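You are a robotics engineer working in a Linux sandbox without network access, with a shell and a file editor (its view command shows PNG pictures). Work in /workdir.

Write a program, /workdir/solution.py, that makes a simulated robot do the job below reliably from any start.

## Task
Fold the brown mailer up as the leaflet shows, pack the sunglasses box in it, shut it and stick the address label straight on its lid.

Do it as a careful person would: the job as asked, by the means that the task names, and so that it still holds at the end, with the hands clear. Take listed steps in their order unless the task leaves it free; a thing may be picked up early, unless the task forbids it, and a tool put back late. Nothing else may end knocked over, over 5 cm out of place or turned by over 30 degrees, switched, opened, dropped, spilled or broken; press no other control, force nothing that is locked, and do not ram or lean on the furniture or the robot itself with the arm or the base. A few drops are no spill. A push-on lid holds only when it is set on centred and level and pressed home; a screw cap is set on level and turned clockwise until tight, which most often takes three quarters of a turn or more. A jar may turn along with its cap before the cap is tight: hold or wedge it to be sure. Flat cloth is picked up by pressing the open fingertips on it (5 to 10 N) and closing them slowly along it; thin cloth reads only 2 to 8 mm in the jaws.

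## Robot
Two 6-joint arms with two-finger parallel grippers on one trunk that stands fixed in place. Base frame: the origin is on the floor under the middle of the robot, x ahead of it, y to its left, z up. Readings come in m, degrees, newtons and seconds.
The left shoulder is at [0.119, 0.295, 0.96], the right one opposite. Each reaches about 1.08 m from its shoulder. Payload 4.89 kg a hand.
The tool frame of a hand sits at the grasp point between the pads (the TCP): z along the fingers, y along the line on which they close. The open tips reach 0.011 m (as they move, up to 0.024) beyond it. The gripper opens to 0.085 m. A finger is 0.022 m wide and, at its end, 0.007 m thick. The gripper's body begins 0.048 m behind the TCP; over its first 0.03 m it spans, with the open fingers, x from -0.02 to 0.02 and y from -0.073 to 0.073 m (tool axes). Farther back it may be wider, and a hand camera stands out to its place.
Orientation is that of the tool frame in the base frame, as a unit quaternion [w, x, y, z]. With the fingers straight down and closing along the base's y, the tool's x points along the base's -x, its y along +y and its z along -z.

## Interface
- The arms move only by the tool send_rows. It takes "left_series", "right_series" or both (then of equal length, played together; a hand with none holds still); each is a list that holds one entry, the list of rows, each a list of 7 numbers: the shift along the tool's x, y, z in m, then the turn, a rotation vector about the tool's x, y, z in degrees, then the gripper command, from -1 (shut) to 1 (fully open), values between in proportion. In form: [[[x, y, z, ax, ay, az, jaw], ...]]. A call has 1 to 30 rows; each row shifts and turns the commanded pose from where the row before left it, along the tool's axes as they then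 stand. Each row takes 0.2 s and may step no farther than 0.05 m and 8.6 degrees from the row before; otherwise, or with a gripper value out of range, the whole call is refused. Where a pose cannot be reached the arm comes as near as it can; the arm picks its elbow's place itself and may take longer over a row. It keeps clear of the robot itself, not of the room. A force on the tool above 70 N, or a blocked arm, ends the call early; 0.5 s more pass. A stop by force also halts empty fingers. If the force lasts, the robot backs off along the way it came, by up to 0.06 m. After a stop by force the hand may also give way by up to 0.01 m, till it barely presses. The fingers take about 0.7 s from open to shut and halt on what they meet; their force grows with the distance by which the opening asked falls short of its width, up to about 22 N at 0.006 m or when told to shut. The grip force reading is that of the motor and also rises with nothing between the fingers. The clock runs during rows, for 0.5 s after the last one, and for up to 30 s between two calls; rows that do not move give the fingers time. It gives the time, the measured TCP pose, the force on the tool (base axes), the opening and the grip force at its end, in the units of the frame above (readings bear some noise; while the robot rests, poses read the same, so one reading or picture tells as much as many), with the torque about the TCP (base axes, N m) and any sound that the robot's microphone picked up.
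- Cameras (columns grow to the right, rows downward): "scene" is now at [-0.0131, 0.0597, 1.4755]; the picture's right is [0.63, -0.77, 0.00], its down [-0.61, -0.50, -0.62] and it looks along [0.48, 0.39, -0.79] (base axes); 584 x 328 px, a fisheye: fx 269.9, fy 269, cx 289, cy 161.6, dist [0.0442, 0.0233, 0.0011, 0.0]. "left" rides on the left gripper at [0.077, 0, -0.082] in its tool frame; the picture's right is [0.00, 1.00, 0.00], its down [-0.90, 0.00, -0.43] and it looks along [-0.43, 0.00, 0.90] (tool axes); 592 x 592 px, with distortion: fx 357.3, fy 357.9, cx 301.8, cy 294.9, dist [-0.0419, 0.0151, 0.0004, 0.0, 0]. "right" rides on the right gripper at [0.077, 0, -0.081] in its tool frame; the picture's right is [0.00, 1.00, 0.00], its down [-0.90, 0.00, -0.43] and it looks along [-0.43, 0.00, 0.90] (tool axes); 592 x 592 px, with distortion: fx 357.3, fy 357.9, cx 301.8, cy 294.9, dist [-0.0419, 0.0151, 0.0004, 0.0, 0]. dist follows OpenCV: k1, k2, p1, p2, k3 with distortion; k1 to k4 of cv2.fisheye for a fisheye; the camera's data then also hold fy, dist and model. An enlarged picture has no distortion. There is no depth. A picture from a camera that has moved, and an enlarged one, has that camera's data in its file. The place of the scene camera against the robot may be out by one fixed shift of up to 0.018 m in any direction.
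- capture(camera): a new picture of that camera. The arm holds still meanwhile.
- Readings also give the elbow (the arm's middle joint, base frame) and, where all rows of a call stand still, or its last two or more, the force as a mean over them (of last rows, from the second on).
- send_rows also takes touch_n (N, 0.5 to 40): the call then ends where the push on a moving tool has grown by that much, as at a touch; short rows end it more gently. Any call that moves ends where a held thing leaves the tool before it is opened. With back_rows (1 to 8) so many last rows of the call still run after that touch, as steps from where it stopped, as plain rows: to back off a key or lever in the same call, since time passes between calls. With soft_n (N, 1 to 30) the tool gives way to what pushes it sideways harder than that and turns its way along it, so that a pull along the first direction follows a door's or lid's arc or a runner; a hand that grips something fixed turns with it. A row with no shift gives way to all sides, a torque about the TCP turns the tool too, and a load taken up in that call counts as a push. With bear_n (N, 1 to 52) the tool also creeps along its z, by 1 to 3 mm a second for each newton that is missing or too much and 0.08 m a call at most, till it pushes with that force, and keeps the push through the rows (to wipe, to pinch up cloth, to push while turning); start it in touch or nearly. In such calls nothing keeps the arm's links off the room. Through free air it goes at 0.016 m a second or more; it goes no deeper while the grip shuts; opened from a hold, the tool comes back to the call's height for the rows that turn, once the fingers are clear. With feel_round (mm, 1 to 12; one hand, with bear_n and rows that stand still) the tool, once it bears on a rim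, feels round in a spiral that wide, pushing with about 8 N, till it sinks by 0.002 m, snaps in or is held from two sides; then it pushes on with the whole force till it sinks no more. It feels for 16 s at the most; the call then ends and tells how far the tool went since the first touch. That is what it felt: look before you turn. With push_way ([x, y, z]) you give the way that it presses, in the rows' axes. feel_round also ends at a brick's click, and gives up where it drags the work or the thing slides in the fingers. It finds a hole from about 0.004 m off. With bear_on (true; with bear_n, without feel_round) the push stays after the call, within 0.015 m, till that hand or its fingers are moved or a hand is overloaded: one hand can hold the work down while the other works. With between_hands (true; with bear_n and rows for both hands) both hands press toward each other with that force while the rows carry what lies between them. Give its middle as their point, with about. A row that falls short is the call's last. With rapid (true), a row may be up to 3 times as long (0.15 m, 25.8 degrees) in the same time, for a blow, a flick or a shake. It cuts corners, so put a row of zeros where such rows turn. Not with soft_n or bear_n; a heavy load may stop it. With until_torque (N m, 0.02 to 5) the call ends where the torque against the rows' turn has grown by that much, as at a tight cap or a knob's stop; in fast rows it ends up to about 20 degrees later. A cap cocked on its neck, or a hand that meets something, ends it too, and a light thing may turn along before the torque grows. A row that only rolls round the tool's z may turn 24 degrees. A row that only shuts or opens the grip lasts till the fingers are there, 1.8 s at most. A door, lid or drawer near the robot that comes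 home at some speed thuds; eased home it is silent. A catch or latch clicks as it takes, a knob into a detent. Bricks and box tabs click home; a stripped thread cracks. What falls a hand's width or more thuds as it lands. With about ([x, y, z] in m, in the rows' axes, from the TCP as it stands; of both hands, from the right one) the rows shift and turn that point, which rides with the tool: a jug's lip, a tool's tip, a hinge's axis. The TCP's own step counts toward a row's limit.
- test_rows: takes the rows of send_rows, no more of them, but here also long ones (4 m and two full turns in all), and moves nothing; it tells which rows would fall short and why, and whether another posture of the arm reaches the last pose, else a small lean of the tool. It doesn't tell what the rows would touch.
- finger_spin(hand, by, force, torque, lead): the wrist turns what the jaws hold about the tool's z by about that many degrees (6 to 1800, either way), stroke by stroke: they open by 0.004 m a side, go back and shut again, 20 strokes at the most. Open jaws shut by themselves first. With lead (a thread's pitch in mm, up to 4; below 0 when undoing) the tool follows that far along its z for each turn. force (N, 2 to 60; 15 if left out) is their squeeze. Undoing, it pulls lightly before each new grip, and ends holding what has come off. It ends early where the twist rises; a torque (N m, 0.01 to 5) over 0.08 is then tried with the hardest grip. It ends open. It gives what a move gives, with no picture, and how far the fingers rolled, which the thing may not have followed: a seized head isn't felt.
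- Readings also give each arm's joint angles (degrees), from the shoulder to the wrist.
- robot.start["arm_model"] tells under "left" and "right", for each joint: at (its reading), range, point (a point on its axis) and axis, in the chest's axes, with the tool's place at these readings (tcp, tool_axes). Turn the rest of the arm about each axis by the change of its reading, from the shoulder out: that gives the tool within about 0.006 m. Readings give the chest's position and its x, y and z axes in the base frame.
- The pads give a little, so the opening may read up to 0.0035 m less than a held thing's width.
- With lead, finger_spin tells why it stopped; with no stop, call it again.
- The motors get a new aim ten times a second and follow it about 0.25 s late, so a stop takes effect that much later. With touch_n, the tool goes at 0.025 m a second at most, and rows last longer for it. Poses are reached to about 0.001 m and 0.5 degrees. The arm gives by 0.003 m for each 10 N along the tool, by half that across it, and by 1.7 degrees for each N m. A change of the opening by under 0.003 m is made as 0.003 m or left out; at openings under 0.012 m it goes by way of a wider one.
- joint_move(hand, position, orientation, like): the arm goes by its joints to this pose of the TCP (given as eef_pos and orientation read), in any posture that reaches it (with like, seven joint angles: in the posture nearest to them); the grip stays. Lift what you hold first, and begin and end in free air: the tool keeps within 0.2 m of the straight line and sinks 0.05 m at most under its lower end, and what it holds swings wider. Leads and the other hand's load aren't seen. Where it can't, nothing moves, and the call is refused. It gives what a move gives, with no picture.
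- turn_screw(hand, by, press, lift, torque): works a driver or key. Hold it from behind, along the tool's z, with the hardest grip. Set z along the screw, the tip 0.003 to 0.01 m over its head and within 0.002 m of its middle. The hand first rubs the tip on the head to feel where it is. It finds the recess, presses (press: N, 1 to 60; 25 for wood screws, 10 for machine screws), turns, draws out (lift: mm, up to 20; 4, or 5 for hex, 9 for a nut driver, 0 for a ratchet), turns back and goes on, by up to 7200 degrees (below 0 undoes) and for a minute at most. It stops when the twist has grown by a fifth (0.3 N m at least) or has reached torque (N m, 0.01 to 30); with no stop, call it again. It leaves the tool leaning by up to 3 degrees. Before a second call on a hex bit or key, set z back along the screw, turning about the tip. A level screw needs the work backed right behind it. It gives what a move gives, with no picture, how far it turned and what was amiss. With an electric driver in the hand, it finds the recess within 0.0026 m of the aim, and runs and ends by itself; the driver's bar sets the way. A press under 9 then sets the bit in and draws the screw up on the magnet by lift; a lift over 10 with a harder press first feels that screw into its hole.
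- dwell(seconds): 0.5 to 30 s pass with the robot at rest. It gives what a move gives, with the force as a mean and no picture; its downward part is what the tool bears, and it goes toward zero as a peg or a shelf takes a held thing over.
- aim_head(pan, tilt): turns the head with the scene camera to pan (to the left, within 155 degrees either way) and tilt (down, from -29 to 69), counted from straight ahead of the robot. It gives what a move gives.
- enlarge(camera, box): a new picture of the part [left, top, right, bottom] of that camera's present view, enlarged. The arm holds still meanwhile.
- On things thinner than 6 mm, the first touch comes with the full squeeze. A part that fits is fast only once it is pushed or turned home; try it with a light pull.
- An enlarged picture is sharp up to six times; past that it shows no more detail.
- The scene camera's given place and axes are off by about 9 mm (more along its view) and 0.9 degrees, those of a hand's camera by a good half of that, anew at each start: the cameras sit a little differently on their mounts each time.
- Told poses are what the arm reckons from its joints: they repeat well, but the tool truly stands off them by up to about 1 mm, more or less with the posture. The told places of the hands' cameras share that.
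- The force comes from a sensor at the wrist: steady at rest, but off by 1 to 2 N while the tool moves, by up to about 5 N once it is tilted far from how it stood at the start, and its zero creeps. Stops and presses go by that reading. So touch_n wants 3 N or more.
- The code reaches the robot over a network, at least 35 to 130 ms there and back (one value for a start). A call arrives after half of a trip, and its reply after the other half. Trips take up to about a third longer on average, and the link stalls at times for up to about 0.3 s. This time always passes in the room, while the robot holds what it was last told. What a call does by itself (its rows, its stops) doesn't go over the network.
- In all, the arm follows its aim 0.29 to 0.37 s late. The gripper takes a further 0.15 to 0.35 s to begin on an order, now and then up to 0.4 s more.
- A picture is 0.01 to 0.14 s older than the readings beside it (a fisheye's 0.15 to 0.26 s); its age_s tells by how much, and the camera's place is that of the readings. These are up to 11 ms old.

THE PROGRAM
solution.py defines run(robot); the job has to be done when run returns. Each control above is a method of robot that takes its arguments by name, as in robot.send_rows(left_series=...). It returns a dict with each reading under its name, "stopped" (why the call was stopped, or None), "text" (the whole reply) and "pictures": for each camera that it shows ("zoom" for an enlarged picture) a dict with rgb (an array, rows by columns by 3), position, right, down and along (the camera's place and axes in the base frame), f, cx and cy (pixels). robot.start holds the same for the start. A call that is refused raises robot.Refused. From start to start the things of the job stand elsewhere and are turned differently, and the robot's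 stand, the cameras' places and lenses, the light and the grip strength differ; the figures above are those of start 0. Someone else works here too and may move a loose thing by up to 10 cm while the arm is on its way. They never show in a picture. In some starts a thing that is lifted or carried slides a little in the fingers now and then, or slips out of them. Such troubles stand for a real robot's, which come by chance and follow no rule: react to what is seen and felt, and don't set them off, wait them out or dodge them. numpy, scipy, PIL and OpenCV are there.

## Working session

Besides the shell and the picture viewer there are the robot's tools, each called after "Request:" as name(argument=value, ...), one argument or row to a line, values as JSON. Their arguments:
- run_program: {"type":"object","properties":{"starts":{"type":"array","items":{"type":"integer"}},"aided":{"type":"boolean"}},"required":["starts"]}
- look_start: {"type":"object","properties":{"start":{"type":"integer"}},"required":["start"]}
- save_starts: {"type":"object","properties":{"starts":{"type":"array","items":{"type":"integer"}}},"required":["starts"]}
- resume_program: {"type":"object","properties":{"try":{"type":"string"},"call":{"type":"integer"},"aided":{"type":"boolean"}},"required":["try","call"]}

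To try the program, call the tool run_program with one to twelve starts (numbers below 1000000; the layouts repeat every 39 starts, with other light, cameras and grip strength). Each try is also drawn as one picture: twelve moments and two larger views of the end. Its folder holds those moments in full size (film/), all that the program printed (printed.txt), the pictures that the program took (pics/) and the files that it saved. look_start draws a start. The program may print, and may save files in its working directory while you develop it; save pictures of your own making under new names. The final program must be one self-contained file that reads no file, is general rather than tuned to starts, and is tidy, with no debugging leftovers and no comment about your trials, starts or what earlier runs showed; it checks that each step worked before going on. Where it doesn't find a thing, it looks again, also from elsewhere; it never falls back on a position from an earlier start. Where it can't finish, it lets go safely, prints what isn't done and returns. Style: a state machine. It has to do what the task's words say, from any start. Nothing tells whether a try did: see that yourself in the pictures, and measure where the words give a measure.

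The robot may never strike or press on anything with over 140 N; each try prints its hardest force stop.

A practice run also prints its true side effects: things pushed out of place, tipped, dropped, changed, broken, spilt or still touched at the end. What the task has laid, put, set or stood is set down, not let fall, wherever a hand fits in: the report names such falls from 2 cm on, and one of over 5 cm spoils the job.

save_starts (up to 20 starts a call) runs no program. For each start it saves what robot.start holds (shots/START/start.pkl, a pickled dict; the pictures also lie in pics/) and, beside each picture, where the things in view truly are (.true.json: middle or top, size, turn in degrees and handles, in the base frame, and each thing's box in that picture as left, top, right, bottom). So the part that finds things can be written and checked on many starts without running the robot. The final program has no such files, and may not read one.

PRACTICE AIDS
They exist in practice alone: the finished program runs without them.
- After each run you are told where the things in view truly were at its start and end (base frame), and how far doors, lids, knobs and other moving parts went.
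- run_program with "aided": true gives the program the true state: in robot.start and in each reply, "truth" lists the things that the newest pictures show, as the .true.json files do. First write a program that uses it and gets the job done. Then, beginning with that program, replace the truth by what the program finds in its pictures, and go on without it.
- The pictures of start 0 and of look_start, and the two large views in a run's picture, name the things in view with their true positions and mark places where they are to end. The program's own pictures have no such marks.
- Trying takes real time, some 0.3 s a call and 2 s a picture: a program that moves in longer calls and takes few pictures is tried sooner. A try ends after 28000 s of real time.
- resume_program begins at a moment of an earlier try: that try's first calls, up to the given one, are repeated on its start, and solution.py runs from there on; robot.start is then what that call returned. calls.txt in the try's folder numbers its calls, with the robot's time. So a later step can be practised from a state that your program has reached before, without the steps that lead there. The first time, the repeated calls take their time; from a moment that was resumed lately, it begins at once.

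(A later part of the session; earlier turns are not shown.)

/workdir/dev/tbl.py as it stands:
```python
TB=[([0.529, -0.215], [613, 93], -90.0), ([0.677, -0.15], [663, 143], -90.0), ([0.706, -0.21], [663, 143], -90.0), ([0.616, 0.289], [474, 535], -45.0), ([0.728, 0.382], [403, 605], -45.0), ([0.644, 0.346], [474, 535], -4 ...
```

```bash
cd /workdir && ls && ls dev
```

```text
__pycache__
dev
pics
runs
shots
solution.py
start0
cam.py
card.py
dry.py
go.sh
kin.py
lay.py
lg.sh
lib0.py
lib1.py
lib2.py
mont.py
opt.py
search.py
steps.py
tb.pkl
tbl.py
```

```bash
cd /workdir && cat dev/lib2.py && cat dev/steps.py && cat dev/go.sh dev/lg.sh
```

```text
import numpy as np
from scipy.spatial.transform import Rotation as Rot
np.set_printoptions(precision=1, suppress=True, linewidth=200)
LOG=open('log.txt','w')
def log(*a): print(*a,file=LOG,flush=True)
def sind(a): return np.sin(np.radians(a))
def cosd(a): return np.cos(np.radians(a))
def wrap(a): return (a+180)%360-180
def Rz(d): return Rot.from_euler('z',d,degrees=True).as_matrix()
def heading(a): return np.array([cosd(a),sind(a),0.])
UP=np.array([0,0,1.])
def tipz(gap): return -32.6+np.sqrt(57.2**2-(gap/2-5.5)**2)
class Frame:
    def __init__(s,c,yaw): s.c=np.array([c[0],c[1],740.]); s.yaw=yaw; s.R=Rz(yaw)
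    def out(s,x): return s.c+np.asarray(x,float)@s.R.T
    def into(s,p): return (np.asarray(p,float)-s.c)@s.R
def attitude(cam,lean=0,toward=0): return np.array([cam,lean*cosd(toward),lean*sind(toward)],float)
def axes(att): return Rot.from_rotvec([-att[2],att[1],0],degrees=True).as_matrix()@Rz(att[0]+180)@np.diag([-1.,1,-1])
def att_of(R,near):
    w=-R[:,2]; h=np.hypot(w[0],w[1]); l=np.degrees(np.arctan2(h,w[2]))*w[:2]/max(h,1e-9)
    x=Rot.from_rotvec([l[1],-l[0],0],degrees=True).as_matrix()@R[:,0]
    return np.array([near+wrap(np.degrees(np.arctan2(x[1],x[0]))-near),*l])
class Hand:
    def __init__(s,c,h):
        s.c=c; s.h=h; s.side=-1 if h=='left' else 1; s.base=np.array([60.,-420.*s.side,740]); s.gap=min(85,s.width); s.finger=0
        s.att=np.array([s.mid(),0,0]); s.sync(); s.n=1
    @property
    def width(s): return s.c.last[s.h+'_gripper_width']*1000
    def pose(s):
        q=s.c.last[s.h+'_orientation']; return np.array(s.c.last[s.h+'_eef_pos'])*1000,Rot.from_quat([*q[1:],q[0]]).as_matrix()
    def sync(s,g=1):
        p,R=s.pose(); a=att_of(R,s.att[0]); s.p=p if g==1 else s.p+g*(p-s.p); s.att=s.att+g*(a-s.att); s.n=0 if g==1 else s.n
    @property
    def F(s): return np.array(s.c.last[s.h+'_ft_force'])@s.c.M.R
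    def off(s): return np.array([0,s.finger*s.gap/2,tipz(s.gap)])
    def tip(s): p,R=s.pose(); return s.c.M.into(p+R@s.off())
    def jaw(s): return float(np.clip(s.gap/42.5-1,-1,1))
    def world(s,att):
        M=s.c.M; mid=s.mid(); return np.array([mid+wrap(att[0]+M.yaw-mid),*(M.R[:2,:2]@att[1:])])
    def mid(s): d=s.c.M.c-s.base; return 180+np.degrees(np.arctan2(d[1],d[0]))-12*s.side
    def rows(s,wps,step,turn,grip=99):
        out=[]
        for w in wps:
            w=(*w,None,None); a0,g0=s.att,s.gap; R0=axes(a0)
            a1=a0 if w[1] is None else s.world(w[1]); g1=g0 if w[2] is None else w[2]
            t0=s.p+R0@s.off(); t1=s.c.M.out(w[0])
            n=max(1,int(np.ceil(max(np.linalg.norm(t1-t0)/step,(abs(a1[0]-a0[0])+np.linalg.norm(a1[1:]-a0[1:]))/turn,abs(g1-g0)/grip))))
            for k in np.arange(1,n+1)/n:
                s.gap=g0+(g1-g0)*k; s.att=a0+(a1-a0)*k; R=axes(s.att); p=t0+(t1-t0)*k-R@s.off()
                out.append([*map(float,(p-s.p)@R0/1000),*map(float,Rot.from_matrix(R0.T@R).as_rotvec(degrees=True)),s.jaw()]); s.p,R0=p,R
        return out
    def send(s,rows,free=False,**kw):
        c=s.c
        if 'push_way' in kw: kw['push_way']=list(map(float,s.pose()[1].T@c.M.R@np.array(kw['push_way'],float)))
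        for i in range(0,len(rows),30):
            c.last=c.r.send_rows(**{s.h+'_series':[rows[i:i+30]]},**kw); c.n+=1
            x=[l[:150] for l in c.last['text'].split('\n') if any(k in l.lower() for k in('reach','sound','click','heard','microphone','thud'))]
            if x: log('  !',c.n,x)
            if c.last['stopped'] or 'out of reach' in c.last['text']:
                if 'touch_n' not in kw and 'held thing' not in (c.last['stopped'] or ''): log('  stop:',c.n,(c.last['stopped'] or '')[:150])
                s.sync(); return False
        if 'bear_n' in kw: s.sync()
        elif free: s.n+=1; s.sync(1/min(s.n,4)-1e-9)
        return True
    def path(s,wps,step=35,turn=8.,rest=0,grip=99,**kw):
        rows=s.rows(wps,step,turn,grip); return s.send(rows+[[0,0,0,0,0,0,s.jaw()]]*rest,**kw)
    def to(s,p,att=None,gap=None,**kw): return s.path([(p,att,gap)],**kw)
    def fly(s,*wps,**kw):
        if not s.path(wps,free=True,rest=1,**kw) and 'held thing' in (s.c.last['stopped'] or ''): s.path(wps,free=True,rest=1,**kw)
    def air(s,p,att=None,gap=None,**kw): s.fly((p,att,gap),**kw)
    def still(s,n=3,gap=None,**kw):
        if gap is not None: s.gap=gap
        return s.send([[0,0,0,0,0,0,s.jaw()]]*n,**kw)
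    def rep(s,x=''): log(s.c.n,x,s.h[0],s.tip(),s.F,'g%.0f'%s.width,nz(s.c.last))
    def back(s,att): return -axes(att)[:,2]
    def use(s,att,d): s.finger=np.sign(axes(att)[:,1]@np.array(d,float))
    def pin(s,u,v,att,n=30,high=150):
        s.finger=0; p=np.array([u,v,3.]); b=s.back(att)
        s.fly((p+b*high/b[2],att,0),(p+b*25,)); s.to(p-UP*8,step=4,touch_n=5)
        s.still(8,bear_n=n,bear_on=True,push_way=-UP)
    def draw(s,high=150):
        b=-s.pose()[1][:,2]@s.c.M.R; t=s.tip(); s.fly((t+UP*12,),(t+UP*12+b*max(0,high-t[2])/b[2],))
    def park(s):
        M=s.c.M; d=M.c-s.base; a=np.degrees(np.arctan2(d[1],d[0]))-25*s.side; s.finger=0
        t=s.tip(); s.fly((np.r_[t[:2],max(t[2],260)],),(M.into(s.base+heading(a)*450+UP*300),attitude(270)))
SHORT={'front':'f','back':'b','left':'l','right':'r','wall':'w','ear':'e','outer':'o','inner':'i','top':'t','tuck':'tuck','flap':''}
def nz(r): return ' '.join('%s=%.0f'%(''.join(SHORT.get(x,x) for x in k.split()),v) for k,v in sorted((t['name'][13:],t['now']) for t in r.get('truth',[]) if 'now' in t) if abs(v)>0.5)
def thing(r,name):
    for t in r.get('truth',[]):
        if t['name']==name: return Frame(np.array(t['centre'])*1000,t['yaw'])
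def proj(pic,P):
    d=np.array(P)/1000-pic['position']; x,y,z=d@pic['right'],d@pic['down'],d@pic['along']
    r=np.hypot(x,y); th=np.arctan2(r,z); k=pic['dist']; td=th*(1+k[0]*th**2+k[1]*th**4)
    return pic['cx']+pic['f']*x/r*td, pic['cy']+pic['f']*y/r*td
class Ctx:
    def __init__(c,robot):
        c.r=robot; c.last=robot.start; c.n=0; r=robot.capture(camera='scene'); c.n+=1; c.pic=r['pictures']['scene']
        c.M=thing(r,'brown mailer') or thing(robot.start,'brown mailer'); c.L=Hand(c,'left'); c.R=Hand(c,'right')
        c.N,c.Fa=sorted((c.L,c.R),key=lambda h:np.linalg.norm(h.base-c.M.c)); c.hand={-1:c.L,1:c.R}
    def zoom(c,x=(0,0,0),half=45):
        u,v=proj(c.pic,c.M.out(x)); H,W=c.pic['rgb'].shape[:2]; u=int(np.clip(u,half,W-half)); v=int(np.clip(v,half,H-half))
        r=c.r.enlarge(camera='scene',box=[u-half,v-half,u+half,v+half]); c.n+=1; c.fix(r); log(c.n,'zoom',nz(r)); return r
    def fix(c,r=None):
        m=thing(r or c.last,'brown mailer')
        if m is None: return log('  no truth')
        if np.linalg.norm(m.c-c.M.c)>1.5 or m.yaw!=c.M.yaw: log('  moved',c.M.into(m.c)[:2],m.yaw-c.M.yaw)
        c.M=m
def sweep(hinge,out,inn,r,angles,att):
    """fingertip centres that hold a flap (along out at 0 deg, along inn at 90) at these angles"""
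    W=[]
    for k,a in enumerate(angles):
        A=att(a) if callable(att) else att; R=axes(A); e=out*cosd(a)+inn*sind(a); n=inn*cosd(a)-out*sind(a)
        W.append((hinge+e*r-n*(1.5+11*abs(R[:,0]@n)+7*abs(R[:,1]@n)),A))
    return W
U,V=np.eye(3)[:2]
def raising(hinge,out,L,d,angles,att):
    """fingertip centres that carry a flap of length L by its free edge, d from the tip, and push it with the tip once it stands steeper than the finger"""
    W=[]
    for a in angles:
        A=att(a) if callable(att) else att; R=axes(A); e=out*cosd(a)+UP*sind(a); n=UP*cosd(a)-out*sind(a); b=-R[:,2]; x=R[:,0]*np.sign(R[:,0]@n)
        if b@n>0: W.append((hinge+e*L-n*(1.5+7*abs(R[:,1]@n))-x*11-b*d,A))
        else: W+=sweep(hinge,out,UP,L-d,[a],A)
    return W
def table(c):
    for xy,o,yaw in TB:
        if np.linalg.norm(np.array(xy)*1000-c.M.c[:2])<3:
            c.T=T=Frame(o,yaw); return Frame(T.out((277,-132,0)),yaw)
def drag(c,H,shift):
    att=attitude(270+wrap(c.G.yaw-c.M.yaw)); p=np.array([0,35,3.]); H.finger=0
    H.fly((np.r_[H.tip()[:2],max(H.tip()[2],150)],),(p+UP*150,att,0),(p+UP*20,)); H.to(p-UP*8,step=4,touch_n=5)
    H.still(4,bear_n=15); t=H.tip(); H.to(t+shift*(1.2+4/np.linalg.norm(shift)),step=8,bear_n=15); H.rep('drag'); H.draw(100)
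def turn(c,H,a):
    s=np.sign(a); piv=np.array([0,-25,0.]); p=np.array([s*(83+11),256,0.5]); H.finger=0; cam=0 if s>0 else 180
    if abs(wrap(cam+c.M.yaw-H.mid()))>110: cam+=180
    H.fly((np.r_[H.tip()[:2],max(H.tip()[2],100)],),(p+(s*15,0,100),attitude(cam),0),(p+(s*15,0,12),))
    H.path([(p+(s*15,0,0),),(p,)]+[(piv+Rz(b)@(p-piv),attitude(cam+b)) for b in np.linspace(0,a,12)[1:]],step=8); H.rep('turn')
    t=H.tip(); H.fly((t+Rz(a)@(s*6,0,0),),(t+Rz(a)@(s*6,0,100),))
def align(c):
    H=c.N
    for i in range(10):
        a=wrap(c.G.yaw-c.M.yaw); d=c.M.into(c.G.c); log('off',d,a)
        if abs(a)>1.5: turn(c,H,np.clip(a,-35,35))
        elif np.linalg.norm(d)>6: drag(c,H,d)
        else: return
        H.park(); c.zoom()
def back1(c,top=68):
    P,W=c.Fa,c.N; s=W.side; P.finger=W.finger=0; to=90-55*s
    h=np.array([80*s,59,1.5]); att=attitude(to+180,42,to); d=heading(to)
    pa=attitude(270,25,270-45*s); p=np.array([-25*s,-85,3.]); w=raising(h,V,217,20,np.linspace(9,top,12),att); q=(w[0][0]-d*4)*(1,1,0)+UP*11
    W.fly((q+d*30+UP*120,att,0),(q+d*40,))
    P.fly((p+P.back(pa)*150,pa,0),(p+UP*15,)); P.to(p-UP*13,step=4,rest=2); P.rep('seesaw'); c.zoom((0,120,30),55)
    W.to(q,step=12); W.rep('under'); P.air(p+UP*30,step=6); c.zoom((0,120,30),55)
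    P.pin(0,25,pa,high=60); c.fix(); P.rep('pinned')
    W.path(w,step=15,rest=2); W.rep('up')
    W.fly(*raising(h,V,217,20,np.linspace(top,22,8),att),step=25); W.air(W.tip()+d*40); c.zoom((0,120,30),55)
def arc(*A,step=8): return np.concatenate([np.linspace(a,b,int(abs(b-a)/step)+2) for a,b in zip(A,A[1:])])
def back2(c,top=166,n=3,wait=8):
    P,W=c.Fa,c.N; s=W.side
    P.draw(100); P.pin(-s*185,0,attitude(270,15,270-45*s),high=100)
    h=np.array([30*s,59,1.5]); W.finger=0; att=lambda a: attitude(270,np.interp(a,(30,70),(20,14)),np.interp(a,(60,120),(90,90-50*s)))
    w=raising(h,V,237,22,arc(20,125,step=6),att); W.fly((W.tip()+V*30,),(w[0][0]+V*10,w[0][1]))
    go=lambda r,*A: sweep(h,V,UP,r,arc(*A),att)
    W.path(w+go(120,135,135)+go(48,135,135),step=20,rest=2); W.rep('slid'); c.zoom((0,40,40),40)
    for i in range(n):
        W.path(go(48,135,top),step=6,rest=2); W.rep('over'); c.zoom((0,40,30),30); W.still(5*wait); W.path(go(48,top,125),step=10,rest=1)
    W.path(go(215,125,125)+raising(h,V,237,22,arc(125,70),att),step=25); W.fly((W.tip()+(0,15,60),),((s*60,0,330),)); P.draw(); c.zoom((0,40,60),55)
def front(c,top=166,n=3,wait=8):
    P,W=c.N,c.Fa; s=P.side; W.finger=0; to=270-15*s; att=attitude(to+180,40,to); h=np.array([-s*45,-59,1.5])
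    go=lambda *A: raising(h,-V,63,16,arc(*A,step=10),att)
    w=go(0,top); q=w[0][0]-UP*10
    W.air(q+(-s*60,-40,170),att,0)
    P.pin(s*65,27,attitude(270,23,270+38*s)); c.fix()
    W.fly((q+(0,-30,60),),(q+(0,-30,0),),(q,)); W.rep('under'); c.fix()
    W.path(w,step=10,rest=2); W.rep('over'); c.zoom((0,-40,20),35)
    for i in range(n):
        W.still(5*wait); W.path(go(top,80),step=10,rest=2); W.rep('rest')
        if i<n-1: W.path(go(80,top),step=10,rest=2); W.rep('over')
    W.fly(*go(80,60),step=15); W.air(W.tip()+(0,-40,100)); W.park(); P.draw(); c.zoom((0,0,40),45)
def hook(c,x): getattr(type(c.r),'place',lambda *a:0)(c.r,x)
def station(c,s):
    p=c.T.out((262,-65,0)); d=c.Fa.base-p; return Frame(p,np.degrees(np.arctan2(d[1],d[0]))-(90-90*s)-3)
def carry(c,G,way=0,via=(0,0),u=30):
    H=c.N; H.finger=0; M=c.M; a=wrap(G.yaw-M.yaw); a=a if a*way>=0 else a+360*way
    cam=min((0,180),key=lambda k:abs(wrap(k+M.yaw+a/2-H.mid()))); att=attitude(cam); p=np.array([u,-59,31.]); t=H.tip()
    H.fly((np.r_[t[:2],max(t[2],150)],),(p+(0,-10,120),att,45),(p,)); H.still(1,gap=0); H.rep('held'); hook(c,H.h); W=[]
    for k in np.linspace(0,1,25)[1:]:
        W.append((M.into(M.c+(G.c-M.c)*k**2+c.T.R@np.r_[via,0]*np.sin(np.pi*k))+Rz(a*k)@p,attitude(cam+a*k)))
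    H.path(W,step=20,turn=6); c.M=G; hook(c,G); H.still(1,gap=40); H.air(p+(0,-10,120)); c.zoom()
def sat(s,cam,lean,toward): return attitude(cam,lean,toward) if s<0 else attitude(180-cam,lean,180-toward)
def ear(c,s,f,start=-68,top=160,wait=3):
    W=c.Fa; W.finger=0; h=np.array([s*95,f*59,33.]); I=lambda a,*y: np.interp(a,(-55,10,50,130),y)
    att=(lambda a: sat(s,265,26,195)) if f<0 else (lambda a: sat(s,I(a,235,260,270,255),I(a,40,46,44,30),I(a,135,172,195,258)))
    go=lambda *A: sweep(h,s*U,-V*f,42,arc(*A,step=14),att); w=go(start,top); b=W.back(w[0][1])
    W.fly((w[0][0]+b*130,w[0][1],0),w[0]); W.rep('at ear')
    W.path(w,step=14,rest=5*wait); W.rep('ear')
    W.fly(*go(top,60),(go(60,60)[0][0]+(s*50,0,80),),step=20); W.rep('free')
def hold(c,s): c.N.pin(-s*35,-12,sat(s,270,33,349))
def nudge(c,s):
    W=c.Fa; W.finger=0; a=sat(s,265,26,205); b=sat(s,250,35,180)
    W.fly(((s*140,-95,110),a,0),((s*78,-95,48),)); W.path([((s*78,-66,48),)],step=8,rest=3); W.rep('front')
    W.fly(((s*78,-95,48),),((s*150,-80,110),),((s*200,0,150),b),((s*200,105,150),),((s*130,105,150),)); W.path([((s*130,50,150),)],step=12,rest=3); W.rep('back')
    W.fly(((s*130,90,150),),((s*210,90,150),)); W.rep('free')
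def lift(c,s):
    W=c.Fa; W.finger=0; h=np.array([s*98.3,-15,1.5]); att=sat(s,180,35,192)
    w=raising(h,s*U,132,18,np.linspace(0,90,13),att); q=w[0][0]-UP*12
    W.fly((q+(s*35,0,140),att,0),(q+(s*35,0,0),),(q,))
    W.path(w,step=12,rest=2); W.rep('lifted')
    W.path([((s*p[0],-15,p[1]),) for p in ((90,104),(80,100),(70,94),(62,85),(58,77))],step=8,rest=5); W.rep('broken')
    W.fly(((s*70,-15,100),),((s*100,-15,115),),((s*200,-15,115),),step=20); W.rep('free')
def roll(c,s):
    W=c.Fa; W.use(attitude(270),s*U); P=lambda u,z,l,g: ((s*u,-12,z),sat(s,270,l,180)-(0,0,7),g)
    W.fly(P(215,110,30,55),P(215,90,50,55),P(190,35,55,55)); W.rep('start')
    W.path([P(160,45,55,55),P(130,55,55,55),P(102,55,48,55),P(101,55,25,55),P(101,56,0,56),P(101,48,0,55)],step=8,turn=5,rest=2); W.rep('over')
    if W.F[2]>15: return
    W.path([P(101,35,0,47),P(101,26,0,38),P(101,22,0,30),P(101,22,0,24),P(101,23,0,18),P(101,24,0,12)],step=2.5,grip=2.5,rest=3); W.rep('down')
    W.finger=0; W.path([P(95,24,0,2)],rest=5); W.rep('pinched')
    W.still(4,gap=28); W.air((s*95,-12,85))
    W.air((s*94,-5,76),gap=0); W.to((s*94,-5,55),step=3,touch_n=5); W.still(6,bear_n=18); W.rep('home'); W.draw()
def side(c,s):
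    k='l' if s<0 else 'r'; st=lambda **kw: getattr(type(c.r),'set',lambda *a,**k:0)(c.r,**kw)
    hold(c,s); c.fix(); st(skip=k+'be'); ear(c,s,1); st(skip=k+'fe',**{k+'be':90}); ear(c,s,-1); st(**{k+'fe':90})
    if s==-c.N.side: nudge(c,s)
    c.zoom((s*90,0,30),25); log('EARS',c.n); lift(c,s); st(skip=k+'be '+k+'fe'); roll(c,s); st(**{k+'ow':90,k+'wt':90,k+'iw':90}); c.Fa.park(); c.N.draw(); c.zoom(); log('SIDE',c.n)
#!/bin/bash
# usage: dev/go.sh 'body of run()'
cd /workdir; cat dev/lib2.py dev/tbl.py dev/steps.py > solution.py; printf 'def run(robot):\n    c=Ctx(robot)\n%s\n' "$(echo "$1" | sed 's/^/    /')" >> solution.py; python -m py_compile solution.py; date
#!/bin/bash
cd /workdir; date; d=$(ls -d runs/*/|tail -1); echo $d; sed -E "s/ (lid|tuck|.lidwing|[lr](fe|be|iw|wt|ow))=-?[12]\b//g" $d/log.txt; grep -A12 Traceback $d/printed.txt
```

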